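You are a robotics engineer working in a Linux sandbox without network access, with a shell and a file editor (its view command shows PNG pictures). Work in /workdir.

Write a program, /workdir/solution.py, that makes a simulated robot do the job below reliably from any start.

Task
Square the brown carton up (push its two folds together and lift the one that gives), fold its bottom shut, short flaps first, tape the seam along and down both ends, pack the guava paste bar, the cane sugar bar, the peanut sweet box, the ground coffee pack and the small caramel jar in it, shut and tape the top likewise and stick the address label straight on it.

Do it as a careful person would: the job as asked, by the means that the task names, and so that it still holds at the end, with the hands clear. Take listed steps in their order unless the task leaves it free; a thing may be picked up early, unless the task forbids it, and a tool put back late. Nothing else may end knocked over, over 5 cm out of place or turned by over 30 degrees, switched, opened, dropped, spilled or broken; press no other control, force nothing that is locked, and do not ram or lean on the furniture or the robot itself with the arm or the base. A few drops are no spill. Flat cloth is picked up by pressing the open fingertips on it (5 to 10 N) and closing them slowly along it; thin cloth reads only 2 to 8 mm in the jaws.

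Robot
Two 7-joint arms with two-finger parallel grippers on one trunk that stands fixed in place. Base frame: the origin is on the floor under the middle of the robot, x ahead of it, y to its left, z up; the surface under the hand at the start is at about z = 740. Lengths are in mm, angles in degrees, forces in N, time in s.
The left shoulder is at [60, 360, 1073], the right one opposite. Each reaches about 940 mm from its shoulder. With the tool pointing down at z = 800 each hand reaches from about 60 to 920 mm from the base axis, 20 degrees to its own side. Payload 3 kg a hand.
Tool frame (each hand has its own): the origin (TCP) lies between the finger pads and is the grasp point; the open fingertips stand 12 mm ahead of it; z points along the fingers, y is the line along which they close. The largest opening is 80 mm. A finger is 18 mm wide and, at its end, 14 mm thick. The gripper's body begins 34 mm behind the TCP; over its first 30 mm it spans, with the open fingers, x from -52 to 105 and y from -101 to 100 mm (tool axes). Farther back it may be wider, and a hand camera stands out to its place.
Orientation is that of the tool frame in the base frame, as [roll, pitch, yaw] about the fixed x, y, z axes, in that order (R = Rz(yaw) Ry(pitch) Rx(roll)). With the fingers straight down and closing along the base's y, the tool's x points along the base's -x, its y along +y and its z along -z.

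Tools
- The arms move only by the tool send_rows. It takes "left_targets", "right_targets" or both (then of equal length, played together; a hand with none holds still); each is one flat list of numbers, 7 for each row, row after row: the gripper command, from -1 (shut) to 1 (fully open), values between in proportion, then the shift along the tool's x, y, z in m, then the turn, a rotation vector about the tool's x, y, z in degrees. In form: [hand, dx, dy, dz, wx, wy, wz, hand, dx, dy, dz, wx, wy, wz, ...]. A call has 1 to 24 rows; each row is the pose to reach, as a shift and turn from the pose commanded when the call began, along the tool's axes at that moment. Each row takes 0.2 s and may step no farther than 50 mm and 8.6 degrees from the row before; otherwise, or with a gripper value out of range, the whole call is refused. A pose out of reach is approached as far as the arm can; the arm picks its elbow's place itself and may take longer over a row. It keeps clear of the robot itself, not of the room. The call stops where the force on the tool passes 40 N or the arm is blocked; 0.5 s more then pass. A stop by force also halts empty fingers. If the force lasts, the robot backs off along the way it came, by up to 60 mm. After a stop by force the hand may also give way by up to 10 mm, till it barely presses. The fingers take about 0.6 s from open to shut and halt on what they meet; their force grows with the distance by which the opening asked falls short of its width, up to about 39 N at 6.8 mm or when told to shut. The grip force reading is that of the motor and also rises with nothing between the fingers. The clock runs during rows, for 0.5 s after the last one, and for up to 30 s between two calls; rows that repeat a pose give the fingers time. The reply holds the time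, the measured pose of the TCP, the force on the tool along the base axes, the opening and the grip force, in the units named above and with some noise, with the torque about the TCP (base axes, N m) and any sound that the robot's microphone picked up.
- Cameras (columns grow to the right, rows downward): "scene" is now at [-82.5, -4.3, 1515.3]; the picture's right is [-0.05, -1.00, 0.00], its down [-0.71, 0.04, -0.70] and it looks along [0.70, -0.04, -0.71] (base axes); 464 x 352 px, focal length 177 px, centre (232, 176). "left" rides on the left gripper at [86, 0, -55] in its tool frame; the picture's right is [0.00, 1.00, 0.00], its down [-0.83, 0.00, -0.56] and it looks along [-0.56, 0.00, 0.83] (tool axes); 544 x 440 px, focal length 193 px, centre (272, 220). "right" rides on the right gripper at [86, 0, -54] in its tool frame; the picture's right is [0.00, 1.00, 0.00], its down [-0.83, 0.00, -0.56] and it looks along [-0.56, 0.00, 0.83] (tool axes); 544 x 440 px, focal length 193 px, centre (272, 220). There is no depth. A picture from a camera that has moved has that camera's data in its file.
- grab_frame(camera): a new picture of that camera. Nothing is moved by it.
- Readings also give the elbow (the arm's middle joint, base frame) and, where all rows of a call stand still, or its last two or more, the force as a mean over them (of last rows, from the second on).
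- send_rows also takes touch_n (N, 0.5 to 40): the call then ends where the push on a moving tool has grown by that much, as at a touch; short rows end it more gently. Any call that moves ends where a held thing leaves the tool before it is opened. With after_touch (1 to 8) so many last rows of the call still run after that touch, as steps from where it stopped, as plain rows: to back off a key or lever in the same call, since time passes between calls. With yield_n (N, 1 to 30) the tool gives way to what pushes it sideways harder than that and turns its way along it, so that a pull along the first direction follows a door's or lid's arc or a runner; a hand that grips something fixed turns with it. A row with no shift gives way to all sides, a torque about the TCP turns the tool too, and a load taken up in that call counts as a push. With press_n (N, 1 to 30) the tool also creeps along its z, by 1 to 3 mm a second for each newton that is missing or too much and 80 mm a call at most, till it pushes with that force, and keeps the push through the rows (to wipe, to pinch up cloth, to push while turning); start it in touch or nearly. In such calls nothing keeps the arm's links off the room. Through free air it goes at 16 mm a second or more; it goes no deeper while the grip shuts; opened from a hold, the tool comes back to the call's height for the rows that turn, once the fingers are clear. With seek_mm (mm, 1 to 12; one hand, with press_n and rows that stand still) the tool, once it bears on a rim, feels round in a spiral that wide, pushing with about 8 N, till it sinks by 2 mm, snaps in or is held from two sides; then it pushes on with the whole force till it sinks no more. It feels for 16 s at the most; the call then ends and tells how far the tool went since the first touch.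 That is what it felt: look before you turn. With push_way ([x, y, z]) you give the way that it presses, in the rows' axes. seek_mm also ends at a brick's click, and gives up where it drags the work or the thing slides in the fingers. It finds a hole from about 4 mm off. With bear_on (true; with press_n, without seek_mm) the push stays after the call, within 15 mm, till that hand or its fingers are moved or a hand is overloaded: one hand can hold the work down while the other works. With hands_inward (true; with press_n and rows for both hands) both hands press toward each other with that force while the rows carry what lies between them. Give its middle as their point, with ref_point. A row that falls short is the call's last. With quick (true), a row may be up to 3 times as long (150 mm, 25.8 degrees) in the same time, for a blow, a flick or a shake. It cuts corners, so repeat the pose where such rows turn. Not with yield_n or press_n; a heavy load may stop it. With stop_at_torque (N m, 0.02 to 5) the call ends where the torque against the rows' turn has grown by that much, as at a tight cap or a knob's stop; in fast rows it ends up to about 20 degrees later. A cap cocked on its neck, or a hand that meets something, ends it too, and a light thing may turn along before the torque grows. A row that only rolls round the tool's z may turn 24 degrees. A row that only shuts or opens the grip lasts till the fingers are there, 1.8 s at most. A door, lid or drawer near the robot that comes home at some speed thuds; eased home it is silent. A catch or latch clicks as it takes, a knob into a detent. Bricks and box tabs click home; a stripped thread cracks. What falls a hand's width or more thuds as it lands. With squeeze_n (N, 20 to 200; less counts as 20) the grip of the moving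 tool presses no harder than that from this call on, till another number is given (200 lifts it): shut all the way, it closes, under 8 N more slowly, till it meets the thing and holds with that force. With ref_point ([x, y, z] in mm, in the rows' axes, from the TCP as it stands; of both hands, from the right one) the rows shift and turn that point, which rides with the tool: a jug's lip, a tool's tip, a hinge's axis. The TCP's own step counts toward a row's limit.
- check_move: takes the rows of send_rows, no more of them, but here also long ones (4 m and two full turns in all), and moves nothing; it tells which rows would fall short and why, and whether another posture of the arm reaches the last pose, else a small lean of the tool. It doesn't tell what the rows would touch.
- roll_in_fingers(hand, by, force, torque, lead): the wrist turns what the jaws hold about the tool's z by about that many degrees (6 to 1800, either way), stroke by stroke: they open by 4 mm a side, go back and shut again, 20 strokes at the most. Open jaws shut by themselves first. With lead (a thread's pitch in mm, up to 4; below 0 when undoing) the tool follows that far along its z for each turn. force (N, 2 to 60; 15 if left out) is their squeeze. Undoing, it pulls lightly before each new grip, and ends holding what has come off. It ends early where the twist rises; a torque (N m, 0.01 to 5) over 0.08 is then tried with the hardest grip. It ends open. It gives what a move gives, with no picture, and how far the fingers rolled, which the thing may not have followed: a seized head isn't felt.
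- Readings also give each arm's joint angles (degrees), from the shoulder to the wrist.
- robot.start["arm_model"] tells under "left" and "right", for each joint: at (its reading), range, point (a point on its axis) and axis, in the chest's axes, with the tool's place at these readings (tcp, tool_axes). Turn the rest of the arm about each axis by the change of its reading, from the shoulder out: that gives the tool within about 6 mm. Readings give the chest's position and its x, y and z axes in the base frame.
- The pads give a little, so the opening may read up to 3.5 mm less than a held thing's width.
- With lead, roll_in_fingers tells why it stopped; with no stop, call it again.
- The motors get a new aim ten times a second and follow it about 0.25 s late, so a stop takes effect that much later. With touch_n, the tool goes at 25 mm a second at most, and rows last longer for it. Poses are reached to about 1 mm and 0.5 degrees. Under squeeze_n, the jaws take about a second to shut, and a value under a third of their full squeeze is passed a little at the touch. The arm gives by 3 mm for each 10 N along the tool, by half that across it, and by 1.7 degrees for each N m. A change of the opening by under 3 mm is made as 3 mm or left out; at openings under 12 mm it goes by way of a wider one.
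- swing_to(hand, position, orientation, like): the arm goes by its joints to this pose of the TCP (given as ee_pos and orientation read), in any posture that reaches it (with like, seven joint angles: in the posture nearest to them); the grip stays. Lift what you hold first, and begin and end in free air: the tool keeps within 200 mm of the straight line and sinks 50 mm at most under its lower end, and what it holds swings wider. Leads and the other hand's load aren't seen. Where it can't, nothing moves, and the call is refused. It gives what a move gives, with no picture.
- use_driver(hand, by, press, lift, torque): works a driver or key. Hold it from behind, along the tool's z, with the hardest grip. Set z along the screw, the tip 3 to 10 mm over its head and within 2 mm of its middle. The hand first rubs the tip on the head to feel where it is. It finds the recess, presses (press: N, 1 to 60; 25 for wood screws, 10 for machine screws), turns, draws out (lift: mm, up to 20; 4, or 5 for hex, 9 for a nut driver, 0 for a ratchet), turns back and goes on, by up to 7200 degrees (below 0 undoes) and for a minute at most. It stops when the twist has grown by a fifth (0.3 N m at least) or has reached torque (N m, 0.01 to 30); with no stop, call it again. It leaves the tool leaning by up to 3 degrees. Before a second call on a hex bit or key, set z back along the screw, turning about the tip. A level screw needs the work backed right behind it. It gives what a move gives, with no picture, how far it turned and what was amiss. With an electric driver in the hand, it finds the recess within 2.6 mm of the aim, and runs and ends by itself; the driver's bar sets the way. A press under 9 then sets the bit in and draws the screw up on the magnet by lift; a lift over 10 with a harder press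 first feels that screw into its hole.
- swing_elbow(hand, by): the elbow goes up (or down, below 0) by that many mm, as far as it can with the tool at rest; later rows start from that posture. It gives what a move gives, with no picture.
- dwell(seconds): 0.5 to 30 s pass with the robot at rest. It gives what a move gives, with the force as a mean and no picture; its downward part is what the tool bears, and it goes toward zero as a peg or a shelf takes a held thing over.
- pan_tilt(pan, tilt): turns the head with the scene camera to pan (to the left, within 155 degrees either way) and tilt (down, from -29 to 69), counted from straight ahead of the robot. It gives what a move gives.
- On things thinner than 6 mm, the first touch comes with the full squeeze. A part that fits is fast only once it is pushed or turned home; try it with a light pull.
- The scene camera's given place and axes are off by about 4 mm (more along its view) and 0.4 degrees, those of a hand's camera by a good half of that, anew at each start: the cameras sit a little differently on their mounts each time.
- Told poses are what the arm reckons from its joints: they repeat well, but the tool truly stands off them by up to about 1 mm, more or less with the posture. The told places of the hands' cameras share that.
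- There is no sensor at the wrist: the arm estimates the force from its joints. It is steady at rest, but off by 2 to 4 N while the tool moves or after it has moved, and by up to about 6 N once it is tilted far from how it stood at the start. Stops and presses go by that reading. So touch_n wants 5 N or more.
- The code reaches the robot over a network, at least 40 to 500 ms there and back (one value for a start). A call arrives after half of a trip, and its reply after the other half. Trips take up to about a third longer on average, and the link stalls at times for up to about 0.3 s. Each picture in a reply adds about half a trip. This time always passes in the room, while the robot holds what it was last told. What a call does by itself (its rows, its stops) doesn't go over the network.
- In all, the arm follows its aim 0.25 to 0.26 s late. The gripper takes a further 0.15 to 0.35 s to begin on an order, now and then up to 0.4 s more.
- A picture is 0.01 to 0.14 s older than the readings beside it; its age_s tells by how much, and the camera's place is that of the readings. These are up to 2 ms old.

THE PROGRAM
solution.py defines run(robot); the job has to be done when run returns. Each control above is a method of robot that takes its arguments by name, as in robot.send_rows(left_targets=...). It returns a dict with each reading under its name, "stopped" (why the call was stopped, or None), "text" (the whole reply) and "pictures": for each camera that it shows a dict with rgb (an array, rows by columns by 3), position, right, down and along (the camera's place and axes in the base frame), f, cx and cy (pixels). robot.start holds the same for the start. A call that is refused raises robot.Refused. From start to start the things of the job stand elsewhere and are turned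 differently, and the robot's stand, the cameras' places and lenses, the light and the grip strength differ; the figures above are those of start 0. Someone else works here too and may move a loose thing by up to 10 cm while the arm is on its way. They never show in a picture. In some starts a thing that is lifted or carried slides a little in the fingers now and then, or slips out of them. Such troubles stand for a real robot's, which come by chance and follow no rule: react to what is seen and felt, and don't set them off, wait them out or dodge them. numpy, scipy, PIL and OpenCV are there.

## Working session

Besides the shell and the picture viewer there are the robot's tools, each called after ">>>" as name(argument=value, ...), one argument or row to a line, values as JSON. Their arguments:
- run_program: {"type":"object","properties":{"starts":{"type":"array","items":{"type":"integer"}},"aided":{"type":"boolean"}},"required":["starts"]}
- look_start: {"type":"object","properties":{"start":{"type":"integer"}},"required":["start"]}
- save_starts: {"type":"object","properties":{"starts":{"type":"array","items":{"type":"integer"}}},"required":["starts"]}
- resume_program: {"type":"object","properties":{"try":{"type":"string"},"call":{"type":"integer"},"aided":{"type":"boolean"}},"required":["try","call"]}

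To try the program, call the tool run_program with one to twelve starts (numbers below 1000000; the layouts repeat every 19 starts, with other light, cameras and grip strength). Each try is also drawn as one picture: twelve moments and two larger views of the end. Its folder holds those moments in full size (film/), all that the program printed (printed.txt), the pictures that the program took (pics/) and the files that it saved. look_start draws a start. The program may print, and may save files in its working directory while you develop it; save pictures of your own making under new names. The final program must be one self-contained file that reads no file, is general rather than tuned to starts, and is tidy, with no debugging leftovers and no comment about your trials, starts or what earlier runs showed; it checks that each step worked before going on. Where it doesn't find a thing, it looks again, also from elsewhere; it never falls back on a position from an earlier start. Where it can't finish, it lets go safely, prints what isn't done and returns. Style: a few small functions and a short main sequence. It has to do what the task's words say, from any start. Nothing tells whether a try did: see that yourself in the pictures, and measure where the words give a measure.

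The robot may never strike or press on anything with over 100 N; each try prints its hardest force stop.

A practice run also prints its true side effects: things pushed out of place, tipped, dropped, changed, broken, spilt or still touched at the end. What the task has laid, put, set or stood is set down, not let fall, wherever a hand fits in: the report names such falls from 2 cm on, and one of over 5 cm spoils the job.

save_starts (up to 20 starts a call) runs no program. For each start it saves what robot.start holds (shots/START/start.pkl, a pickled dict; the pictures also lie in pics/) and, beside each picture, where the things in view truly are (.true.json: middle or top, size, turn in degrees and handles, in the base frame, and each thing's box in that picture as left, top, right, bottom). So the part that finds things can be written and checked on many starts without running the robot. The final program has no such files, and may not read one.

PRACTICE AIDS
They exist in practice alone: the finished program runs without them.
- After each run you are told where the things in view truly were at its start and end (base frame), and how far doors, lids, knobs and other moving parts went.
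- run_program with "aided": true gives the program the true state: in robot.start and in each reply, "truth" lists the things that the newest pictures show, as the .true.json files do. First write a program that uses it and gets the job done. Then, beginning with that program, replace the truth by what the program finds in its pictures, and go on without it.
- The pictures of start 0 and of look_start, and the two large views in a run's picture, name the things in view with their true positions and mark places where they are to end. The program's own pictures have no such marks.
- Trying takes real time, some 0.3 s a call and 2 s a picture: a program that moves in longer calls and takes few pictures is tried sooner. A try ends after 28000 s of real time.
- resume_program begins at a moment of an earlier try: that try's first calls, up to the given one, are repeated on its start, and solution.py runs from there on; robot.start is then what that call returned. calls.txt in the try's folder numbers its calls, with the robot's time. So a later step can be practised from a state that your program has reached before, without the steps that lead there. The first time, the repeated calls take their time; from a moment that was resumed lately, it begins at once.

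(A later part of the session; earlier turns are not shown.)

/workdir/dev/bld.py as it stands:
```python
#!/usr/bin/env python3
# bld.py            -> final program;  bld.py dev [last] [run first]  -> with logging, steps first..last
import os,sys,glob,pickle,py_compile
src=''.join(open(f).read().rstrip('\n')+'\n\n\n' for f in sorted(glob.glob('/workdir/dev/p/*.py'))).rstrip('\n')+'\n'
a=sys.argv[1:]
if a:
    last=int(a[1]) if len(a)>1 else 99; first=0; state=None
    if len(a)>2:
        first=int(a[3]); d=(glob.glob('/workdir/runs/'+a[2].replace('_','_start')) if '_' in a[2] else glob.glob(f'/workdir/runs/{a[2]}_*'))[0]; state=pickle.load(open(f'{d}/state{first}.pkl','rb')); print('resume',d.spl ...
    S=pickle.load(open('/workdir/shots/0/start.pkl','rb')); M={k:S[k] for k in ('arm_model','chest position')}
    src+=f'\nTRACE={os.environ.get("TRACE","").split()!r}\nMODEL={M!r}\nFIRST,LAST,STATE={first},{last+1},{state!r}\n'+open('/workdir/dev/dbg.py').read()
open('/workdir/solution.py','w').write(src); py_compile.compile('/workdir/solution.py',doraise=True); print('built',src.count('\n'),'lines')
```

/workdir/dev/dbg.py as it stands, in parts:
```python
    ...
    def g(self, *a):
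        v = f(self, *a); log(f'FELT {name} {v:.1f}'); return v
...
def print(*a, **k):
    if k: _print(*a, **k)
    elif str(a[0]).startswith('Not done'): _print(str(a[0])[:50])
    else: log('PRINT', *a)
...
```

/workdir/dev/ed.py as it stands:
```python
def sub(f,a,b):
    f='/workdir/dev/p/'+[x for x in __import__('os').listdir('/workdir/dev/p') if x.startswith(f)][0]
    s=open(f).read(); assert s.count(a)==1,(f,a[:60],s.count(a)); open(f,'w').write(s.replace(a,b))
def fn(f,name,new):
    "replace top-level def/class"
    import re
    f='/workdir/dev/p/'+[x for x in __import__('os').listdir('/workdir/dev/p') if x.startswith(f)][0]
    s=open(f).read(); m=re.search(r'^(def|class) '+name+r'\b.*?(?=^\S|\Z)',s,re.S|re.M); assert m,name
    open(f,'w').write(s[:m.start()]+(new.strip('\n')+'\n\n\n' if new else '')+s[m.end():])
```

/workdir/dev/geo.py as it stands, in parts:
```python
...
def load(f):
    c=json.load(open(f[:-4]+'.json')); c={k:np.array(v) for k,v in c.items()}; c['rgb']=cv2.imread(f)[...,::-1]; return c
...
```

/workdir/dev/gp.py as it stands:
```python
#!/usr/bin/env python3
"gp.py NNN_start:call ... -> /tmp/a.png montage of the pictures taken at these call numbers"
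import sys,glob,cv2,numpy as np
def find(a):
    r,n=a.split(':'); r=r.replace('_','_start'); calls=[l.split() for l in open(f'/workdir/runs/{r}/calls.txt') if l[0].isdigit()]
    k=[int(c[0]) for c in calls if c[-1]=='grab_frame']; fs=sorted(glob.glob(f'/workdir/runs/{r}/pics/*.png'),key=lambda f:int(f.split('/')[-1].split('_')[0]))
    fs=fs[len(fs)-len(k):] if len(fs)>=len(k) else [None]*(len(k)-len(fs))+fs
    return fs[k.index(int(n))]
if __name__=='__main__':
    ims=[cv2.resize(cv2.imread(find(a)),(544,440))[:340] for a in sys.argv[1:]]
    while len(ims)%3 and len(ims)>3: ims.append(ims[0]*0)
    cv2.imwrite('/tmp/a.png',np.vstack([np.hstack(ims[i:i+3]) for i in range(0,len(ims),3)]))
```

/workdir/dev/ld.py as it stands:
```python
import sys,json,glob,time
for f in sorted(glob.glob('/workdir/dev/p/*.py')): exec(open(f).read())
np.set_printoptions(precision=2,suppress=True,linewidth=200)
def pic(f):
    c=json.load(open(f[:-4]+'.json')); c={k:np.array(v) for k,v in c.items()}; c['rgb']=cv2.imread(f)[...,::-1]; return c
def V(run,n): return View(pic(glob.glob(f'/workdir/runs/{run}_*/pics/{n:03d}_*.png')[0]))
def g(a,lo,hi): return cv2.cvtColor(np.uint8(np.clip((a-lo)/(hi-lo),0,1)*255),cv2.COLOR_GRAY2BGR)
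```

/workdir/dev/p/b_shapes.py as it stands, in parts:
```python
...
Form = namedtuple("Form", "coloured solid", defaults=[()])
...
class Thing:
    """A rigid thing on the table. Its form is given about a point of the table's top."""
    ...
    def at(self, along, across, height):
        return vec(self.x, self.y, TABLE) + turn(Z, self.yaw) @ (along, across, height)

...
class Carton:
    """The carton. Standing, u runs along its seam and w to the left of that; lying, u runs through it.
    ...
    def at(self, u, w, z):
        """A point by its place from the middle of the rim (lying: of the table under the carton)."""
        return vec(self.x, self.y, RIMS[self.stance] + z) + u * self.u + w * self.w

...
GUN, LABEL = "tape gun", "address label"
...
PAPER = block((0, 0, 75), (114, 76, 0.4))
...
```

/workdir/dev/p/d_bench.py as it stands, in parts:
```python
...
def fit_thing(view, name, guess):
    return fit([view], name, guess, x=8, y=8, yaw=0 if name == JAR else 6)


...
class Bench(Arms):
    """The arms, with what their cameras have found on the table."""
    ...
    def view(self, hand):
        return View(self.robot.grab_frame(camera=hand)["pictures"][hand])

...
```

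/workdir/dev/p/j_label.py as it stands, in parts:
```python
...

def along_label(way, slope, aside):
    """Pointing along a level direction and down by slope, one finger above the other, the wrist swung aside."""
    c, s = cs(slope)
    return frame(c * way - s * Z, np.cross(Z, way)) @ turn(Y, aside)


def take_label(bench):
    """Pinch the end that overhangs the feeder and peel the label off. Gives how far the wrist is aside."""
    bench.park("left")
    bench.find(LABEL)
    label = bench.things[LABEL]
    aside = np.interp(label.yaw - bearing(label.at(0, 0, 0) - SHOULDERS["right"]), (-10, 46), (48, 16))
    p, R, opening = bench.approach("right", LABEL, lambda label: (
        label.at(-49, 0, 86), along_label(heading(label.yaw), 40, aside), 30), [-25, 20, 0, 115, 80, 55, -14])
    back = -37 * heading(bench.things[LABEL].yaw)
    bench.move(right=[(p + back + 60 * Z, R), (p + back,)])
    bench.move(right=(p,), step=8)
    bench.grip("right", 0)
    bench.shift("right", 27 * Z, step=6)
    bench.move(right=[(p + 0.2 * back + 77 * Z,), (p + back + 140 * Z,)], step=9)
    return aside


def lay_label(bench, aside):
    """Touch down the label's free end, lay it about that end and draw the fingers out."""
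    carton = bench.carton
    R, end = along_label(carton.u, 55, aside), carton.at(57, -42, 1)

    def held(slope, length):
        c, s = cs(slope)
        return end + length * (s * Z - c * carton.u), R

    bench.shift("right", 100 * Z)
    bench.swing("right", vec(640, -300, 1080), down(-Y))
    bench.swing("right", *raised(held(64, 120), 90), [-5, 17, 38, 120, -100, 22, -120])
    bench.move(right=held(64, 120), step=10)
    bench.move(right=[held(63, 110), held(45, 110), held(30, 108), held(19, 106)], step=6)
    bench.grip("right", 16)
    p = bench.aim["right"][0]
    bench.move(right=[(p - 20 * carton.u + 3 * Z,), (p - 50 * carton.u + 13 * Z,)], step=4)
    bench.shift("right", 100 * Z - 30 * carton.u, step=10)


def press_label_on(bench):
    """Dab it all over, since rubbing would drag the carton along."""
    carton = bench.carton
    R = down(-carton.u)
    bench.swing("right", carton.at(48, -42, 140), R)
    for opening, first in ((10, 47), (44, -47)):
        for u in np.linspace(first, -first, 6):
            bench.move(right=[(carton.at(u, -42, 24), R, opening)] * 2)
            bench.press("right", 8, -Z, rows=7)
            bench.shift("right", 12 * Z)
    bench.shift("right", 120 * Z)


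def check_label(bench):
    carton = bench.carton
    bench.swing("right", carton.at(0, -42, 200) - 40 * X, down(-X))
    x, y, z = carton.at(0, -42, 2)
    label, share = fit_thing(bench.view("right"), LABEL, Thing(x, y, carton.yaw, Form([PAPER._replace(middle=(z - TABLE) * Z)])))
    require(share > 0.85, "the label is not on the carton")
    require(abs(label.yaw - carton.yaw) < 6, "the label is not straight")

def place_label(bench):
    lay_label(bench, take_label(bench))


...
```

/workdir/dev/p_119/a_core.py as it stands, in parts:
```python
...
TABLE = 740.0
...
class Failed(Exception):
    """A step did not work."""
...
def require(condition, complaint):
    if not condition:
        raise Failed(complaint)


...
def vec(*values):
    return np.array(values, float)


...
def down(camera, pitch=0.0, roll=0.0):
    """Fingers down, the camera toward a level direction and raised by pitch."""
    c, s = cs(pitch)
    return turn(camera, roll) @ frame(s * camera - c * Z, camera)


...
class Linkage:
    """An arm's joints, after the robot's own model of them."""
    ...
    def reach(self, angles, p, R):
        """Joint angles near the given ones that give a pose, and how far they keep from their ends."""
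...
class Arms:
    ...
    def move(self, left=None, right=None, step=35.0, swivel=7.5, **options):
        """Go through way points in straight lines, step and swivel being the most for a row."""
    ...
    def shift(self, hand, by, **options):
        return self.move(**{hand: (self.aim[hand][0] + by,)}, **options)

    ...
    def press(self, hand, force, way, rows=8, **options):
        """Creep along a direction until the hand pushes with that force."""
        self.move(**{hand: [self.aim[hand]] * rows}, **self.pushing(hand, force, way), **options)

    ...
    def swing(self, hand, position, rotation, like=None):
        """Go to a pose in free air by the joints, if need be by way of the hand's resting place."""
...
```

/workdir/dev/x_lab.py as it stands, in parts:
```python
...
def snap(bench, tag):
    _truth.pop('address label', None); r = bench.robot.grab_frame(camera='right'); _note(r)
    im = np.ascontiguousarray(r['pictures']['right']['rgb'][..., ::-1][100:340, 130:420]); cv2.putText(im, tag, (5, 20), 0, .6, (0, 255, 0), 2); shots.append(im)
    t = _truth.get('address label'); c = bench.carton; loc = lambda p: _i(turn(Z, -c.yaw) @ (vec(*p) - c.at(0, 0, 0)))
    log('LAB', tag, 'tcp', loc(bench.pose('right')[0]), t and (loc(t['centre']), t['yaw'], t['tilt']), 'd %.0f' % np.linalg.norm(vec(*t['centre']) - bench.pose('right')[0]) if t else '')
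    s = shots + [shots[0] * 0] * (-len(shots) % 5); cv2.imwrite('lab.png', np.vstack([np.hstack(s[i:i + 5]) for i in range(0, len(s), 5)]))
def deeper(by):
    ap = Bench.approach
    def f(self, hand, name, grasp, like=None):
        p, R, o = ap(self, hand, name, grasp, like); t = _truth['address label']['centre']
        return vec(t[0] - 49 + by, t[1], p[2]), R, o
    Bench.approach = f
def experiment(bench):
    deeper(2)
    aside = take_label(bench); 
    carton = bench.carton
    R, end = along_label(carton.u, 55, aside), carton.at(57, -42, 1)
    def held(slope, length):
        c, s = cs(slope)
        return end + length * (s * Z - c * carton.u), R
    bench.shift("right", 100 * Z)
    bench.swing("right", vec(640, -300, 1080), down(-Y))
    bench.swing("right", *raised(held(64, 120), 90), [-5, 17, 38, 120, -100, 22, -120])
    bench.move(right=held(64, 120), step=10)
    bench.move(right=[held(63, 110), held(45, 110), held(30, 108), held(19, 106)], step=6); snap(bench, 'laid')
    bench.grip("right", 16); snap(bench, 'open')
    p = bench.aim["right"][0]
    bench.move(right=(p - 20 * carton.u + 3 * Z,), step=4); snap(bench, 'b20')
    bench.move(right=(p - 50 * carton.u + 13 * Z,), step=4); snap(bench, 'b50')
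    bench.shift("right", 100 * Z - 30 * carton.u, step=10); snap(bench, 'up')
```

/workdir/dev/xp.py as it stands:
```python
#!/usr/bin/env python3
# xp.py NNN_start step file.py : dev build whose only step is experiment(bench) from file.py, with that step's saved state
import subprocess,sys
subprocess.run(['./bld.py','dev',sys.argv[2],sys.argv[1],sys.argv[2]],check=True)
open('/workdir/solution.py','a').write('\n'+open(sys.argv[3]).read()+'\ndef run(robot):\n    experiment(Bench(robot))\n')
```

```bash
cd /workdir/runs/124_start117; grep -E "^LAB|grip|FIT" log.txt; grep "FIT.*card" ../121_start117/log.txt | awk '$2<572' | tail -1;  grep "FIT.*card" ../121_start116/log.txt | awk '$2<545' | tail -1
```

```text
FIT 573 address  1.00 694 -537 1 | err -1.0 -2.0 0.8 tilt 0
FIT 576 address  1.00 694 -534 1 | err -1.5 1.0 0.9 tilt 0
  579 t1229 take_label>grip r[648 -536 835] F[-3 3 16] w1.5
LAB laid tcp [-42 -42 35] ('[5 -41 20]', -136.0, 5) d 50
  588 t1253 experiment>grip r[568 -25 879] F[2 1 -2] w16.5
LAB open tcp [-43 -42 36] ('[1 -41 19]', -136.0, 17) d 47
LAB b20 tcp [-63 -42 38] ('[-3 -41 2]', -136.0, 0) d 70
LAB b50 tcp [-93 -42 48] ('[-3 -41 2]', -136.0, 0) d 101
LAB up tcp [-123 -42 148] ('[-3 -41 2]', -136.0, 0) d 189
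FIT 563 card 0.98 upright 629 -26 -45.8 c93 flaps [90 90 90 86] | true in [627 -29 748] yaw 134.0 bw [685 36 792] bbf=90 btf=90 fbf=90 ftf=90 lbf=90 ltf=90 lw=88 rbf=90 rtf=90
FIT 536 card 0.98 upright 618 -18 -43.6 c93 flaps [90 90 106 86] | true in [622 -21 748] yaw 137.0 bw [676 47 792] bbf=90 btf=90 fbf=90 ftf=90 lbf=90 ltf=90 lw=88 rbf=90 rtf=90
```

View /workdir/runs/124_start117/lab.png

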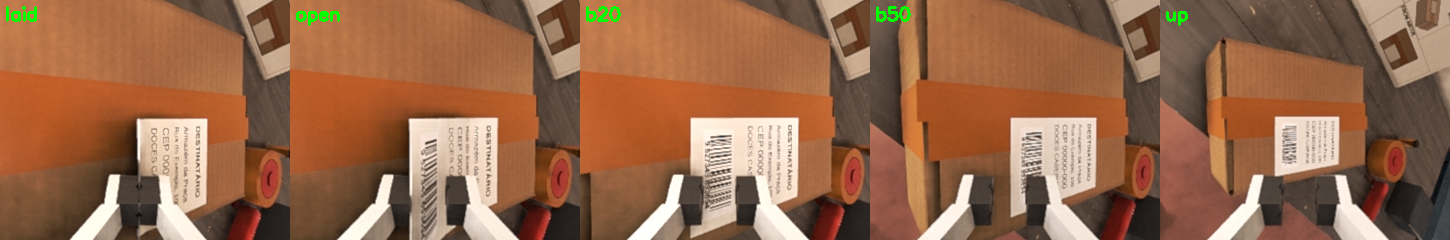

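```bash
cd /workdir/runs; awk '/^STEP 21/,/^FIT/' 121_start117/log.txt | head -42 | cut -c1-150 | awk 'NR<9||NR%3==1||NR>39'; ls 121_start117/film | tr '\n' ' '; ls 121_start116/film | tr '\n' ' '
```

```text
STEP 21 press the label on n=589 t=1254
  590 t1259 press_label_on>swing r[632 -89 983] F[-2 1 0] w16.3 q[29 20 -4 106 2 55 70]
  591 t1261 stick_label>press_label_on r[631 -89 867] F[0 3 1] w10.4
  592 t1263 press_label_on>press r[632 -90 860] F[-1 -1 4] w10.5
  593 t1264 stick_label>press_label_on r[630 -89 869] F[0 2 -1] w10.4
  594 t1265 stick_label>press_label_on r[617 -74 866] F[0 1 1] w10.4
  595 t1268 press_label_on>press r[618 -75 859] F[0 0 7] w10.4
  596 t1269 stick_label>press_label_on r[618 -75 867] F[0 0 -1] w10.4
  598 t1272 press_label_on>press r[605 -62 860] F[-1 1 7] w10.7
  601 t1276 press_label_on>press r[591 -48 857] F[-3 2 8] w10.4
  604 t1281 press_label_on>press r[580 -35 857] F[-2 -1 8] w10.9
  607 t1285 press_label_on>press r[565 -21 857] F[-2 0 9] w10.9
  610 t1290 press_label_on>press r[566 -21 857] F[-1 0 7] w44.5
  613 t1294 press_label_on>press r[578 -34 857] F[-2 1 8] w44.5
  616 t1299 press_label_on>press r[591 -49 857] F[-4 1 8] w44.9
  619 t1303 press_label_on>press r[606 -61 857] F[-2 -2 8] w44.0
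  622 t1308 press_label_on>press r[618 -75 857] F[-3 0 8] w44.4
  625 t1312 press_label_on>press r[631 -89 857] F[-3 1 8] w44.0
  628 t1316 check_label>swing r[558 -55 1043] F[0 1 -1] w44.4 q[40 8 -8 113 1 59 31]
FIT 629 address  0.60 717 1 -2 | err 134.8 26.7 56.7 tilt 89
STEP 21 press the label on n=644 t=1341
00_0s.png 01_51s.png 02_127s.png 03_204s.png 04_306s.png 05_573s.png 06_706s.png 07_966s.png 08_1194s.png 09_1406s.png 10_1678s.png 11_1789s.png 00_0s.png 01_47s.png 02_100s.png 03_168s.png 04_269s.png 05_418s.png 06_653s.png 07_810s.png 08_970s.png 09_1197s.png 10_1415s.png 11_1593s.png 
```

```bash
cd /workdir/runs; for r in 121_start116 121_start118 118_start108 118_start111; do awk '/^STEP 21/,/^FIT/' $r/log.txt | grep ">press r" | head -12 | sed -E 's/.* ([0-9]+)\] F\[.* (-?[0-9]+)\].*/\1:\2/' | tr '\n' ' '; echo; done; python3 -c "
import cv2
a=cv2.imread('121_start116/film/09_1197s.png'); print(a.shape); h,w=a.shape[:2]; cv2.imwrite('/tmp/a.png',cv2.resize(a[int(h*.2):int(h*.65),int(w*.3):int(w*.75)],None,fx=4,fy=4,interpolation=cv2.INTER_CUBIC))"
```

```text
861:5 860:6 859:7 860:4 858:9 857:8 858:8 857:8 857:8 857:7 857:7 857:6 
857:5 858:7 857:7 857:8 858:2 857:8 857:9 857:8 858:7 857:6 857:5 857:5 
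857:8 857:8 857:8 857:9 857:10 857:8 857:9 857:9 857:8 857:7 857:8 857:7 
857:7 857:6 858:8 858:8 858:4 858:4 857:4 857:6 857:8 858:7 857:8 858:6 
(400, 640, 3)
```

View /tmp/a.png

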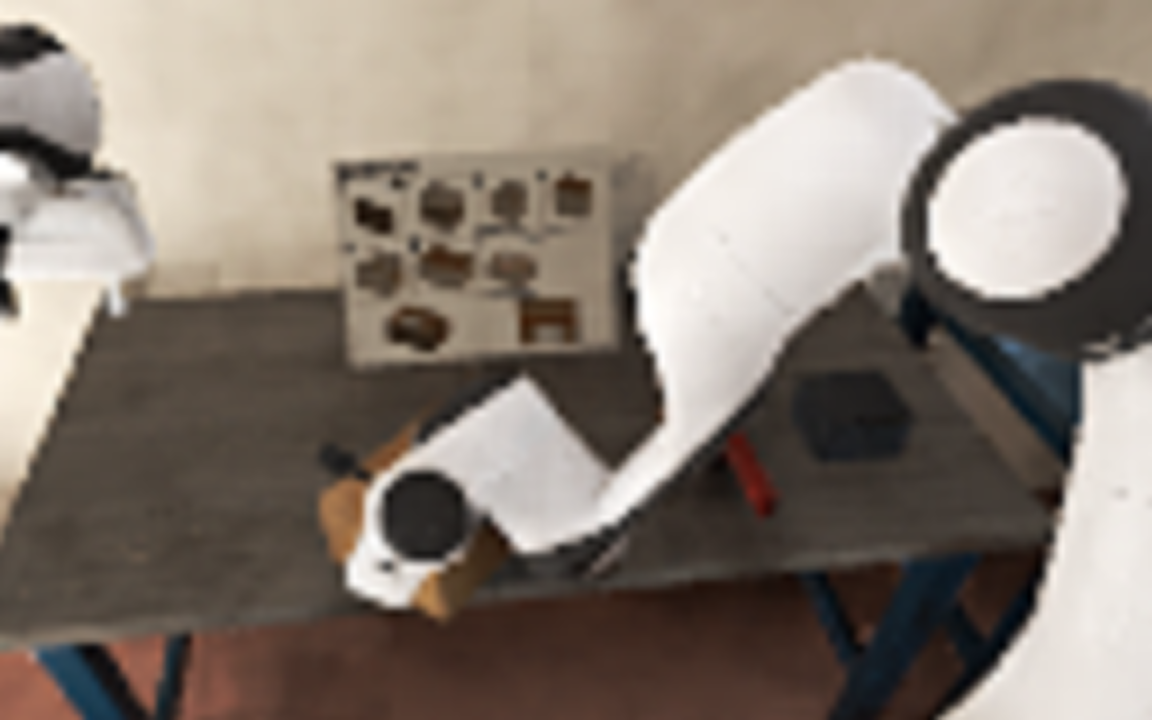

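```bash
cd /workdir/dev; python3 - <<'E'
s=open('x_lab.py').read()
s=s[:s.index("def experiment")]
open('x_lab0.py','w').write(s)
open('x_lab.py','w').write(s+"""def experiment(bench):
    deeper(1)
    place_label(bench); snap(bench, 'end')
""")
E
./xp.py 121_117 20 x_lab.py
```

```text
resume 121_start117 call 570
built 1651 lines
```

>>> resume_program(
  try="121_start117",
  call=570,
  aided=true,
)

```text
start 117: the program ran to its end; ended at 1260 s after 20 calls; force stops 0; side effects: none; picture: runs/125_start117/film.png
truly, at the start (base frame, mm): guava paste bar middle [640.0, 247.0, 756.0], turned 70.0 degrees; brown carton inside top [665.0, 25.0, 828.0], turned -90.0 degrees; cane sugar bar middle [889.0, 184.0, 754.0], turned 103.0 degrees; peanut sweet box middle [727.0, 263.0, 757.0], turned 109.0 degrees; ground coffee pack middle [784.0, 404.0, 759.0], turned -85.0 degrees; small caramel jar middle [615.0, 386.0, 770.0], turned -27.0 degrees; address label middle [695.0, -535.0, 815.0], turned -90.0 degrees; brown carton back bottom flap middle [616.0, -145.0, 752.0], turned to 0.0 degrees (shut 90.0, open 0.0); brown carton back wall middle [710.0, -145.0, 752.0], turned to 178.0 degrees (shut 90.0, open 0.0); brown carton back top flap middle [804.0, -145.0, 752.0], turned to 0.0 degrees (shut 90.0, open 0.0); brown carton front bottom flap middle [616.0, 25.0, 742.0], turned to 0.0 degrees (shut 90.0, open 0.0); red tape gun middle [724.0, -366.0, 769.0], turned 2.0 degrees; brown carton left bottom flap middle [620.0, 60.0, 749.0], turned to 0.0 degrees (shut 90.0, open 0.0); brown carton left wall middle [710.0, 60.0, 749.0], turned to 2.0 degrees (shut 90.0, open 0.0); brown carton front top flap middle [804.0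, 25.0, 742.0], turned to 0.0 degrees (shut 90.0, open 0.0); brown carton left top flap middle [800.0, 60.0, 749.0], turned to 0.0 degrees (shut 90.0, open 0.0)
truly, at the end (base frame, mm): brown carton middle [568.0, -92.0, 792.0], turned 134.0 degrees; address label middle [599.0, -53.0, 845.0], turned -136.0 degrees; brown carton right top flap middle [573.0, 28.0, 839.0], turned to 89.9 degrees (shut 90.0, open 0.0); brown carton front top flap middle [598.0, -62.0, 843.0], turned to 90.2 degrees (shut 90.0, open 0.0); brown carton right wall middle [542.0, 58.0, 792.0], turned to 87.9 degrees (shut 90.0, open 0.0); brown carton back top flap middle [656.0, 3.0, 843.0], turned to 90.2 degrees (shut 90.0, open 0.0); brown carton back wall middle [687.0, 34.0, 792.0], turned to 92.1 degrees (shut 90.0, open 0.0)
truly, parts that move: brown carton back bottom flap turns from 90 (shut) to 0 (open) degrees: 0 at the start, 0 to 0 on the way, 0 at the end; brown carton back wall turns from 90 (shut) to 0 (open) degrees: 178 at the start, 92.1 to 178 on the way, 92.1 at the end; brown carton back top flap turns from 90 (shut) to 0 (open) degrees: 0 at the start, 0 to 90.3 on the way, 90.2 at the end; brown carton front bottom flap turns from 90 (shut) to 0 (open) degrees: 0 at the start, 0 to 0 on the way, 0 at the end; brown carton left bottom flap turns from 90 (shut) to 0 (open) degrees: 0 at the start, 0 to 0 on the way, 0 at the end; brown carton left wall turns from 90 (shut) to 0 (open) degrees: 2 at the start, 2 to 87.9 on the way, 87.9 at the end; brown carton front top flap turns from 90 (shut) to 0 (open) degrees: 0 at the start, 0 to 90.2 on the way, 90.2 at the end; brown carton left top flap turns from 90 (shut) to 0 (open) degrees: 0 at the start, 0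 to 90 on the way, 90 at the end
```

```bash
cd /workdir/runs/125_start117; grep -E "^LAB|grip|FIT" log.txt
```

```text
FIT 573 address  1.00 694 -537 1 | err -1.0 -2.0 0.8 tilt 0
FIT 576 address  1.00 693 -534 -1 | err -2.2 1.0 -0.8 tilt 0
  579 t1230 take_label>grip r[645 -535 834] F[-10 5 14] w3.2
  587 t1253 lay_label>grip r[568 -24 878] F[1 2 -2] w16.3
LAB end tcp [-123 -42 149] ('[-1 -40 2]', -136.0, 0) d 191
```

```bash
cd /workdir/dev; cp x_lab0.py x_lab.py; cat >> x_lab.py <<'E'
def experiment(bench):
    deeper(-2)
    place_label(bench); snap(bench, 'end')
    carton = bench.carton
    R = down(-carton.u)
    bench.swing("right", carton.at(48, -42, 140), R); snap(bench, 'swung')
    for u in np.linspace(47, -47, 6)[:3]:
        bench.move(right=[(carton.at(u, -42, 24), R, 10)] * 2)
        bench.press("right", 8, -Z, rows=7)
        bench.shift("right", 12 * Z); snap(bench, 'dab')
E
./xp.py 121_117 20 x_lab.py
```

```text
resume 121_start117 call 570
built 1651 lines
```

>>> resume_program(
  try="121_start117",
  call=570,
  aided=true,
)

```text
start 117: the program ran to its end; ended at 1281 s after 34 calls; force stops 0; side effects: none; picture: runs/126_start117/film.png
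truly, at the start (base frame, mm): guava paste bar middle [640.0, 247.0, 756.0], turned 70.0 degrees; brown carton inside top [665.0, 25.0, 828.0], turned -90.0 degrees; cane sugar bar middle [889.0, 184.0, 754.0], turned 103.0 degrees; peanut sweet box middle [727.0, 263.0, 757.0], turned 109.0 degrees; ground coffee pack middle [784.0, 404.0, 759.0], turned -85.0 degrees; small caramel jar middle [615.0, 386.0, 770.0], turned -27.0 degrees; address label middle [695.0, -535.0, 815.0], turned -90.0 degrees; brown carton back bottom flap middle [616.0, -145.0, 752.0], turned to 0.0 degrees (shut 90.0, open 0.0); brown carton back wall middle [710.0, -145.0, 752.0], turned to 178.0 degrees (shut 90.0, open 0.0); brown carton back top flap middle [804.0, -145.0, 752.0], turned to 0.0 degrees (shut 90.0, open 0.0); brown carton front bottom flap middle [616.0, 25.0, 742.0], turned to 0.0 degrees (shut 90.0, open 0.0); red tape gun middle [724.0, -366.0, 769.0], turned 2.0 degrees; brown carton left bottom flap middle [620.0, 60.0, 749.0], turned to 0.0 degrees (shut 90.0, open 0.0); brown carton left wall middle [710.0, 60.0, 749.0], turned to 2.0 degrees (shut 90.0, open 0.0); brown carton front top flap middle [804.0, 25.0, 742.0], turned to 0.0 degrees (shut 90.0, open 0.0); brown carton left top flap middle [800.0, 60.0, 749.0], turned to 0.0 degrees (shut 90.0, open 0.0)
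truly, at the end (base frame, mm): brown carton middle [568.0, -92.0, 792.0], turned 134.0 degrees; address label middle [601.0, -55.0, 845.0], turned -135.0 degrees; brown carton front top flap middle [598.0, -62.0, 843.0], turned to 90.2 degrees (shut 90.0, open 0.0); brown carton back top flap middle [657.0, 3.0, 843.0], turned to 90.2 degrees (shut 90.0, open 0.0); brown carton right top flap middle [573.0, 28.0, 839.0], turned to 89.9 degrees (shut 90.0, open 0.0); brown carton back wall middle [687.0, 34.0, 792.0], turned to 92.1 degrees (shut 90.0, open 0.0); brown carton right wall middle [542.0, 58.0, 792.0], turned to 87.9 degrees (shut 90.0, open 0.0); red tape gun middle [728.0, -350.0, 769.0], turned 1.0 degrees
truly, parts that move: brown carton back bottom flap turns from 90 (shut) to 0 (open) degrees: 0 at the start, 0 to 0 on the way, 0 at the end; brown carton back wall turns from 90 (shut) to 0 (open) degrees: 178 at the start, 92.1 to 178 on the way, 92.1 at the end; brown carton back top flap turns from 90 (shut) to 0 (open) degrees: 0 at the start, 0 to 90.3 on the way, 90.2 at the end; brown carton front bottom flap turns from 90 (shut) to 0 (open) degrees: 0 at the start, 0 to 0 on the way, 0 at the end; brown carton left bottom flap turns from 90 (shut) to 0 (open) degrees: 0 at the start, 0 to 0 on the way, 0 at the end; brown carton left wall turns from 90 (shut) to 0 (open) degrees: 2 at the start, 2 to 87.9 on the way, 87.9 at the end; brown carton front top flap turns from 90 (shut) to 0 (open) degrees: 0 at the start, 0 to 90.2 on the way, 90.2 at the end; brown carton left top flap turns from 90 (shut) to 0 (open) degrees: 0 at the start, 0 to 90 on the way, 89.9 at the end
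```

```bash
cd /workdir/runs/126_start117; grep -E "^LAB|grip|FIT|press" log.txt
```

```text
FIT 573 address  1.00 694 -537 1 | err -1.0 -2.0 0.8 tilt 0
FIT 576 address  1.00 693 -534 0 | err -2.0 1.0 0.0 tilt 0
  579 t1229 take_label>grip r[641 -537 829] F[-8 2 8] w4.9
  587 t1253 lay_label>grip r[570 -24 880] F[1 1 -2] w16.3
LAB end tcp [-122 -42 148] ('[2 -40 2]', -135.0, 0) d 191
LAB swung tcp [48 -42 140] ('[2 -40 2]', -135.0, 0) d 146
  594 t1270 experiment>press r[631 -88 858] F[-2 0 6] w10.7
LAB dab tcp [46 -42 24] ('[2 -40 2]', -135.0, 0) d 50
  598 t1275 experiment>press r[619 -76 857] F[-4 -2 9] w11.1
LAB dab tcp [29 -42 22] ('[2 -40 2]', -135.0, 0) d 34
  602 t1280 experiment>press r[605 -61 858] F[-1 0 8] w10.9
LAB dab tcp [9 -42 24] ('[2 -40 2]', -135.0, 0) d 23
```

```bash
cd /workdir/dev; python3 - <<'E'
from gp import *
o=[]
for a,box in (('121_117:628',(230,150,400,350)),('121_116:601',(310,200,510,380)),('121_117:630',None),('121_116:603',None)):
    im=cv2.imread(find(a)); print(find(a),im.shape)
    if box: im=im[box[1]:box[3],box[0]:box[2]]
    else: im=im[130:330,60:260]
    o.append(cv2.resize(im,(int(450*im.shape[1]/im.shape[0]),450),interpolation=cv2.INTER_CUBIC))
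cv2.imwrite('/tmp/a.png',np.hstack(o))
E
grep -A3 "^FAIL 21" ../runs/121_start117/log.txt | head -4 | cut -c1-150; awk '/^FAIL 21/,0' ../runs/121_start117/log.txt | grep "FIT.*card" | head -1
```

```text
/workdir/runs/121_start117/pics/688_right.png (440, 544, 3)
/workdir/runs/121_start116/pics/661_right.png (440, 544, 3)
/workdir/runs/121_start117/pics/690_left.png (440, 544, 3)
/workdir/runs/121_start116/pics/663_left.png (440, 544, 3)
FAIL 21 press the label on Failed the label is not on the carton @ stick_label>check_label>require
    bbf=90 btf=90 fbf=90 ftf=90 lbf=90 ltf=90 lw=88 rbf=90 rtf=90
PRINT Trouble at 'press the label on': the label is not on the carton
  633 t1320 let_go>grip r[558 -55 1043] F[0 1 0] w44.4
FIT 643 card 0.97 upright 629 -26 -45.6 c93 flaps [90 90 88 86] | true in [627 -29 748] yaw 134.0 bw [685 38 792] bbf=90 btf=90 fbf=90 ftf=90 lbf=90 ltf=90 lw=88 rbf=90 rtf=90
```

View /tmp/a.png

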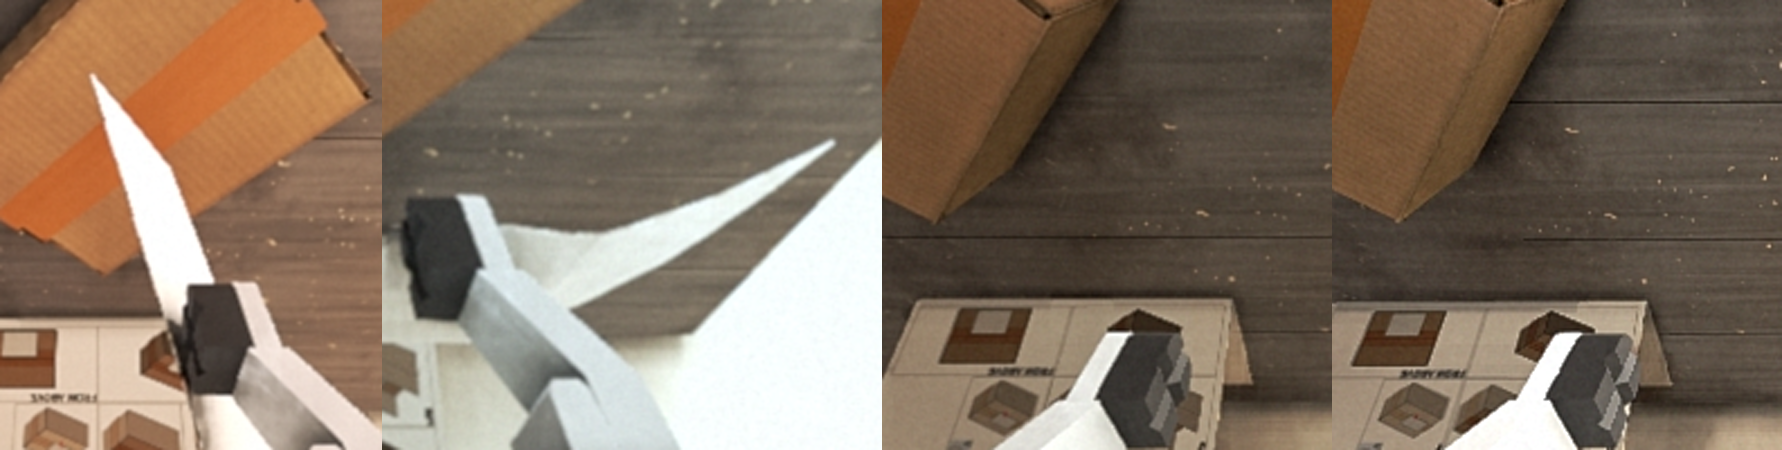

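```bash
cd /workdir/dev; cat > t31.py <<'E'
from ld import *
import pickle
st=pickle.load(open(sorted(glob.glob('/workdir/shots/*/start.pkl'))[0],'rb')); L=Linkage(st,'right')
for cy,yaw in ((-28,-46),(-20,-43),(45,-41),(70,-39)):
  for aside in (16,32,48):
    c=Carton(627,cy,yaw,'upright'); q=vec(-5,17,38,120,-100,22,-120); o=[]
    for u,z,s in ((4,199,55),(4,109,55),(-21,78,55),(-43,36,55),(-36,38,75),(-22,37,100),(-5,19,100),(-60,25,100),(-60,140,100)):
        q,m=L.reach(q,c.at(u,-42,z),along_label(c.u,s,aside)); o.append(int(m))
    print(cy,aside,o,q.round())
E
python3 t31.py
```

```text
-28 16 [47, 32, 28, 22, 40, 36, 34, 41, 34] [ -36.   29.   71.  123.  -24.   35. -175.]
-28 32 [27, 5, 0, -5, 4, 35, 34, 30, 42] [ -42.   32.   72.  131.  -46.   14. -159.]
-28 48 [-18, -34, -35, -37, -44, -56, -58, -55, -44] [ -25.   29.   54.  114. -150.   -7.  -52.]
-20 16 [47, 31, 26, 21, 41, 32, 30, 37, 30] [ -35.   29.   70.  123.  -23.   35. -178.]
-20 32 [26, 3, -1, -7, 3, 39, 39, 34, 43] [ -42.   35.   73.  130.  -47.   16. -162.]
-20 48 [-22, -38, -38, -40, -47, -55, -57, -55, -45] [ -25.   30.   54.  113. -150.   -9.  -54.]
45 16 [46, 33, 30, 25, 44, 34, 33, 39, 34] [ -21.   32.   63.  115.  -25.   38. -175.]
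45 32 [26, 7, 2, -2, 10, 43, 42, 39, 51] [ -30.   38.   67.  123.  -49.   18. -158.]
45 48 [-12, -29, -31, -34, -37, -40, -42, -41, -25] [  -9.   31.   41.  108. -130.  -10.  -70.]
70 16 [45, 34, 30, 26, 45, 33, 32, 38, 33] [ -16.   34.   61.  111.  -26.   39. -175.]
70 32 [26, 8, 3, -1, 12, 44, 44, 41, 50] [ -26.   40.   66.  120.  -49.   20. -159.]
70 48 [-10, -28, -30, -34, -35, -34, -36, -36, -17] [  -1.   31.   34.  106. -122.  -12.  -77.]
```

```bash
cd /workdir/dev; python3 - <<'E'
s=open('p/j_label.py').read()
s=s[:s.index('def lay_label')]+'''def lay_label(bench, aside):
    """Touch down the label's free end, lay it about that end and draw the fingers out."""
    carton = bench.carton
    R = along_label(carton.u, 55, aside)

    def held(u, z):
        return carton.at(u, BESIDE_SEAM, z), R

    bench.swing("right", vec(640, -300, 1080), down(-Y))
    bench.swing("right", *held(4, 200), [-5, 17, 38, 120, -100, 22, -120])
    bench.move(right=held(4, 109), step=10)
    bench.move(right=[held(7, 99), held(-21, 79), held(-36, 55), held(-41, 37), held(-41, 27)], step=5)
    bench.grip("right", 16)
    bench.move(right=[held(-63, 28), held(-93, 40)], step=3)
    bench.move(right=held(-123, 148), step=10)


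def label_on_top(bench):
    """The label as the right hand sees it lying on the carton, or None."""
    x, y, z = bench.carton.at(0, BESIDE_SEAM, 2)
    guess = Thing(x, y, bench.carton.yaw, Form([PAPER._replace(middle=(z - TABLE) * Z)]))
    label, share = fit_thing(bench.view("right"), LABEL, guess)
    return label if share > 0.85 else None


def place_label(bench):
    aside = take_label(bench)
    for _ in range(3):
        lay_label(bench, aside)
        if label_on_top(bench):
            return
        bench.grip("right", 0)  # its glue keeps it on the lower finger
    raise Failed("the label is not on the carton")


def press_label_on(bench):
    """Dab it all over, since rubbing would drag the carton along."""
    carton = bench.carton
    R = down(-carton.u)
    bench.swing("right", carton.at(48, BESIDE_SEAM, 140), R)
    for opening, first in ((10, 47), (44, -47)):
        for u in np.linspace(first, -first, 6):
            bench.move(right=[(carton.at(u, BESIDE_SEAM, 24), R, opening)] * 2)
            bench.press("right", 8, -Z, rows=7)
            bench.shift("right", 12 * Z)
    bench.shift("right", 120 * Z)
    label = label_on_top(bench)
    require(label and abs(label.yaw - carton.yaw) < 6, "the label does not lie straight on the carton")


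'''
s=s.replace('''(p + back + 140 * Z,)], step=9)
''','''(p + back + 140 * Z,)], step=9)
    bench.shift("right", 100 * Z)
''').replace("def along_label","BESIDE_SEAM = -42.0\n\n\ndef along_label")
open('p/j_label.py','w').write(s)
from ed import sub
sub('k_','stick_label','press_label_on')
E
cp x_lab0.py x_lab.py; cat >> x_lab.py <<'E'
def experiment(bench):
    deeper(5); g = Bench.grip
    def grip(self, h, o):
        if o == 16: snap(self, 'laid')
        g(self, h, o)
        if o == 16: snap(self, 'open')
    Bench.grip = grip
    place_label(bench); snap(bench, 'end'); press_label_on(bench); snap(bench, 'end')
E
./xp.py 121_117 20 x_lab.py
```

```text
resume 121_start117 call 570
built 1654 lines
```

>>> resume_program(
  try="121_start117",
  call=570,
  aided=true,
)

```text
start 117: the program ran to its end; ended at 1325 s after 63 calls; force stops 0; side effects: none; picture: runs/127_start117/film.png
truly, at the start (base frame, mm): guava paste bar middle [640.0, 247.0, 756.0], turned 70.0 degrees; brown carton inside top [665.0, 25.0, 828.0], turned -90.0 degrees; cane sugar bar middle [889.0, 184.0, 754.0], turned 103.0 degrees; peanut sweet box middle [727.0, 263.0, 757.0], turned 109.0 degrees; ground coffee pack middle [784.0, 404.0, 759.0], turned -85.0 degrees; small caramel jar middle [615.0, 386.0, 770.0], turned -27.0 degrees; address label middle [695.0, -535.0, 815.0], turned -90.0 degrees; brown carton back bottom flap middle [616.0, -145.0, 752.0], turned to 0.0 degrees (shut 90.0, open 0.0); brown carton back wall middle [710.0, -145.0, 752.0], turned to 178.0 degrees (shut 90.0, open 0.0); brown carton back top flap middle [804.0, -145.0, 752.0], turned to 0.0 degrees (shut 90.0, open 0.0); brown carton front bottom flap middle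 [616.0, 25.0, 742.0], turned to 0.0 degrees (shut 90.0, open 0.0); red tape gun middle [724.0, -366.0, 769.0], turned 2.0 degrees; brown carton left bottom flap middle [620.0, 60.0, 749.0], turned to 0.0 degrees (shut 90.0, open 0.0); brown carton left wall middle [710.0, 60.0, 749.0], turned to 2.0 degrees (shut 90.0, open 0.0); brown carton front top flap middle [804.0, 25.0, 742.0], turned to 0.0 degrees (shut 90.0, open 0.0); brown carton left top flap middle [800.0, 60.0, 749.0], turned to 0.0 degrees (shut 90.0, open 0.0)
truly, at the end (base frame, mm): brown carton middle [567.0, -92.0, 792.0], turned 135.0 degrees; address label middle [597.0, -52.0, 845.0], turned -136.0 degrees; brown carton front top flap middle [598.0, -62.0, 843.0], turned to 90.1 degrees (shut 90.0, open 0.0); brown carton left top flap middle [681.0, -86.0, 839.0], turned to 89.9 degrees (shut 90.0, open 0.0); brown carton back top flap middle [656.0, 4.0, 843.0], turned to 90.0 degrees (shut 90.0, open 0.0); brown carton right top flap middle [573.0, 28.0, 839.0], turned to 89.9 degrees (shut 90.0, open 0.0); brown carton left wall middle [713.0, -116.0, 792.0], turned to 87.9 degrees (shut 90.0, open 0.0); brown carton back wall middle [687.0, 34.0, 792.0], turned to 92.1 degrees (shut 90.0, open 0.0); brown carton right wall middle [542.0, 58.0, 792.0], turned to 87.9 degrees (shut 90.0, open 0.0); red tape gun middle [728.0, -350.0, 769.0], turned 1.0 degrees
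truly, parts that move: brown carton back bottom flap turns from 90 (shut) to 0 (open) degrees: 0 at the start, 0 to 0 on the way, 0 at the end; brown carton back wall turns from 90 (shut) to 0 (open) degrees: 178 at the start, 92.1 to 178 on the way, 92.1 at the end; brown carton back top flap turns from 90 (shut) to 0 (open) degrees: 0 at the start, 0 to 90.3 on the way, 90 at the end; brown carton front bottom flap turns from 90 (shut) to 0 (open) degrees: 0 at the start, 0 to 0 on the way, 0 at the end; brown carton left bottom flap turns from 90 (shut) to 0 (open) degrees: 0 at the start, 0 to 0 on the way, 0 at the end; brown carton left wall turns from 90 (shut) to 0 (open) degrees: 2 at the start, 2 to 87.9 on the way, 87.9 at the end; brown carton front top flap turns from 90 (shut) to 0 (open) degrees: 0 at the start, 0 to 90.2 on the way, 90.1 at the end; brown carton left top flap turns from 90 (shut) to 0 (open) degrees: 0 at the start, 0 to 90 on the way, 89.9 at the end
```

```bash
cd /workdir/runs/127_start117; grep -E "^LAB|grip|FIT|lay_label" log.txt
```

```text
FIT 573 address  1.00 694 -537 1 | err -1.0 -2.0 0.8 tilt 0
FIT 576 address  1.00 694 -534 1 | err -1.5 1.0 0.9 tilt 0
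  579 t1229 grip>grip r[652 -537 835] F[-2 2 13] w1.2
  583 t1240 lay_label>swing r[641 -300 1080] F[0 1 0] w0.3 q[-8 6 14 110 -2 64 -83]
  584 t1243 lay_label>swing r[602 -57 1043] F[1 1 -2] w0.3 q[-23 8 52 126 -81 24 -138]
  585 t1246 place_label>lay_label r[601 -58 952] F[0 1 -1] w0.3
  586 t1251 place_label>lay_label r[569 -26 873] F[-1 2 5] w0.3
LAB laid tcp [-42 -43 30] ('[5 -41 17]', -136.0, 1) d 49
  588 t1254 grip>grip r[570 -25 871] F[0 3 -2] w16.5
LAB open tcp [-42 -42 28] ('[2 -42 14]', -136.0, 0) d 46
  590 t1259 place_label>lay_label r[533 12 884] F[0 1 -3] w16.5
  591 t1262 place_label>lay_label r[513 32 991] F[-1 2 -4] w16.5
FIT 592 address  1.00 597 -50 -46 | err -0.5 1.7 -0.0 tilt 0
LAB end tcp [-122 -42 148] ('[-3 -41 2]', -136.0, 0) d 188
FIT 632 address  1.00 596 -52 -46 | err -1.5 0.5 0.4 tilt 0
LAB end tcp [47 -42 143] ('[-3 -41 2]', -136.0, 0) d 150
```

View /workdir/runs/127_start117/lab.png

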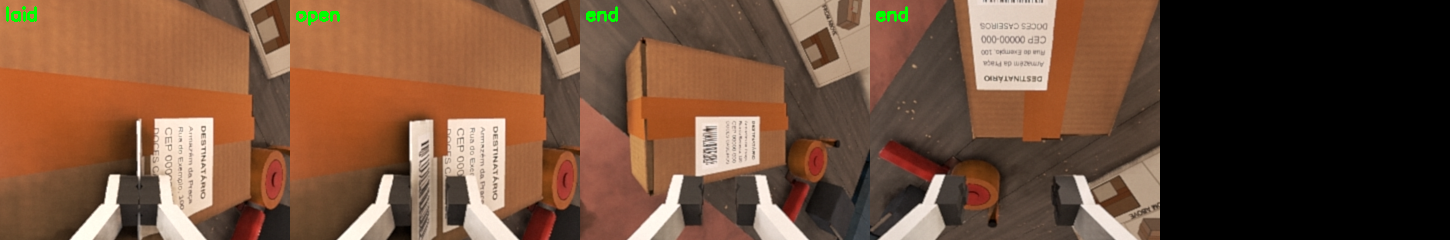

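```bash
cd /workdir/dev; python3 - <<'E'
from ed import sub
sub('j_','''held(-41, 37), held(-41, 27)], step=5)
''','''held(-41, 40)], step=5)
    bench.move(right=held(-41, 26), step=2, touch_n=6)
''')
E
sed -i 's/deeper(5)/deeper(-5)/; s/; press_label_on(bench); snap(bench, .end.)//' x_lab.py; ./xp.py 121_117 20 x_lab.py; cd ../runs;  awk '/^STEP 19/,0' 121_start114/log.txt | grep -v "^FIT.*tape g" | head -22 | cut -c1-150
```

```text
resume 121_start117 call 570
built 1655 lines
STEP 19 tape the top n=493 t=953
  494 t958 lookouts>swing r[620 -330 1100] F[1 0 0] w50.1 q[8 1 -5 113 0 66 3]
  496 t961 tape_shut>swing l[684 131 1013] F[-1 2 1] w49.9 q[28 19 -10 105 10 48 -32]
  497 t966 approach>swing r[621 -312 976] F[0 1 1] w50.1 q[4 3 0 140 -10 11 -166]
  498 t967 approach>approach r[622 -312 886] F[1 0 1] w40.0
FELT room tape g 9
  500 t969 hold_gun>take r[662 -314 805] F[1 1 0] w40.0
  501 t971 hold_gun>take r[680 -314 769] F[-1 0 -1] w40.0
  502 t974 take>grip r[680 -314 769] F[-1 0 1] w21.9
  503 t975 tape_shut>take_gun r[680 -314 798] F[0 1 -3] w21.9
  504 t977 tape_shut>take_gun r[680 -314 1013] F[1 1 1] w0.0 stopped in row 7 (right hand): the held thing left the tool; the commanded pose is now th
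FAIL 19 tape the top Slipped it slipped out of the fingers @ tape_shut>take_gun>move><genexpr>>play>call>call
    bbf=90 btf=35 fbf=90 ftf=52 lbf=90 ltf=88 lw=90 rbf=90 rtf=87
PRINT Trouble at 'tape the top': it slipped out of the fingers
  508 t980 let_go>grip r[680 -313 1014] F[1 2 2] w29.9
  509 t982 let_go>withdraw r[640 -316 1113] F[0 0 -2] w29.9
  510 t983 let_go>withdraw r[620 -330 1114] F[1 2 1] w29.9
  511 t988 park>swing r[620 -330 1100] F[1 0 0] w29.9 q[-9 1 12 113 0 66 3]
  512 t989 let_go>grip l[684 131 1013] F[0 2 1] w49.9
  513 t991 let_go>withdraw l[646 145 1112] F[0 0 1] w49.9
  514 t994 let_go>withdraw l[620 330 1112] F[0 1 1] w49.9
  515 t996 park>swing l[620 330 1100] F[-1 2 1] w49.9 q[18 1 -16 113 0 66 3]
```

>>> resume_program(
  try="121_start117",
  call=570,
  aided=true,
)

```text
start 117: the program ran to its end; ended at 1264 s after 24 calls; force stops 0; side effects: none; picture: runs/128_start117/film.png
truly, at the start (base frame, mm): guava paste bar middle [640.0, 247.0, 756.0], turned 70.0 degrees; brown carton inside top [665.0, 25.0, 828.0], turned -90.0 degrees; cane sugar bar middle [889.0, 184.0, 754.0], turned 103.0 degrees; peanut sweet box middle [727.0, 263.0, 757.0], turned 109.0 degrees; ground coffee pack middle [784.0, 404.0, 759.0], turned -85.0 degrees; small caramel jar middle [615.0, 386.0, 770.0], turned -27.0 degrees; address label middle [695.0, -535.0, 815.0], turned -90.0 degrees; brown carton back bottom flap middle [616.0, -145.0, 752.0], turned to 0.0 degrees (shut 90.0, open 0.0); brown carton back wall middle [710.0, -145.0, 752.0], turned to 178.0 degrees (shut 90.0, open 0.0); brown carton back top flap middle [804.0, -145.0, 752.0], turned to 0.0 degrees (shut 90.0, open 0.0); brown carton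 front bottom flap middle [616.0, 25.0, 742.0], turned to 0.0 degrees (shut 90.0, open 0.0); red tape gun middle [724.0, -366.0, 769.0], turned 2.0 degrees; brown carton left bottom flap middle [620.0, 60.0, 749.0], turned to 0.0 degrees (shut 90.0, open 0.0); brown carton left wall middle [710.0, 60.0, 749.0], turned to 2.0 degrees (shut 90.0, open 0.0); brown carton front top flap middle [804.0, 25.0, 742.0], turned to 0.0 degrees (shut 90.0, open 0.0); brown carton left top flap middle [800.0, 60.0, 749.0], turned to 0.0 degrees (shut 90.0, open 0.0)
truly, at the end (base frame, mm): brown carton middle [566.0, -92.0, 792.0], turned 134.0 degrees; address label middle [603.0, -58.0, 845.0], turned -136.0 degrees; brown carton right top flap middle [572.0, 28.0, 839.0], turned to 89.9 degrees (shut 90.0, open 0.0); brown carton front top flap middle [597.0, -62.0, 843.0], turned to 90.2 degrees (shut 90.0, open 0.0); brown carton right wall middle [541.0, 58.0, 792.0], turned to 87.9 degrees (shut 90.0, open 0.0); brown carton back top flap middle [655.0, 4.0, 843.0], turned to 90.2 degrees (shut 90.0, open 0.0); brown carton back wall middle [686.0, 34.0, 792.0], turned to 92.1 degrees (shut 90.0, open 0.0)
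truly, parts that move: brown carton back bottom flap turns from 90 (shut) to 0 (open) degrees: 0 at the start, 0 to 0 on the way, 0 at the end; brown carton back wall turns from 90 (shut) to 0 (open) degrees: 178 at the start, 92.1 to 178 on the way, 92.1 at the end; brown carton back top flap turns from 90 (shut) to 0 (open) degrees: 0 at the start, 0 to 90.3 on the way, 90.2 at the end; brown carton front bottom flap turns from 90 (shut) to 0 (open) degrees: 0 at the start, 0 to 0 on the way, 0 at the end; brown carton left bottom flap turns from 90 (shut) to 0 (open) degrees: 0 at the start, 0 to 0 on the way, 0 at the end; brown carton left wall turns from 90 (shut) to 0 (open) degrees: 2 at the start, 2 to 87.9 on the way, 87.9 at the end; brown carton front top flap turns from 90 (shut) to 0 (open) degrees: 0 at the start, 0 to 90.2 on the way, 90.2 at the end; brown carton left top flap turns from 90 (shut) to 0 (open) degrees: 0 at the start, 0 to 90 on the way, 90 at the end
```

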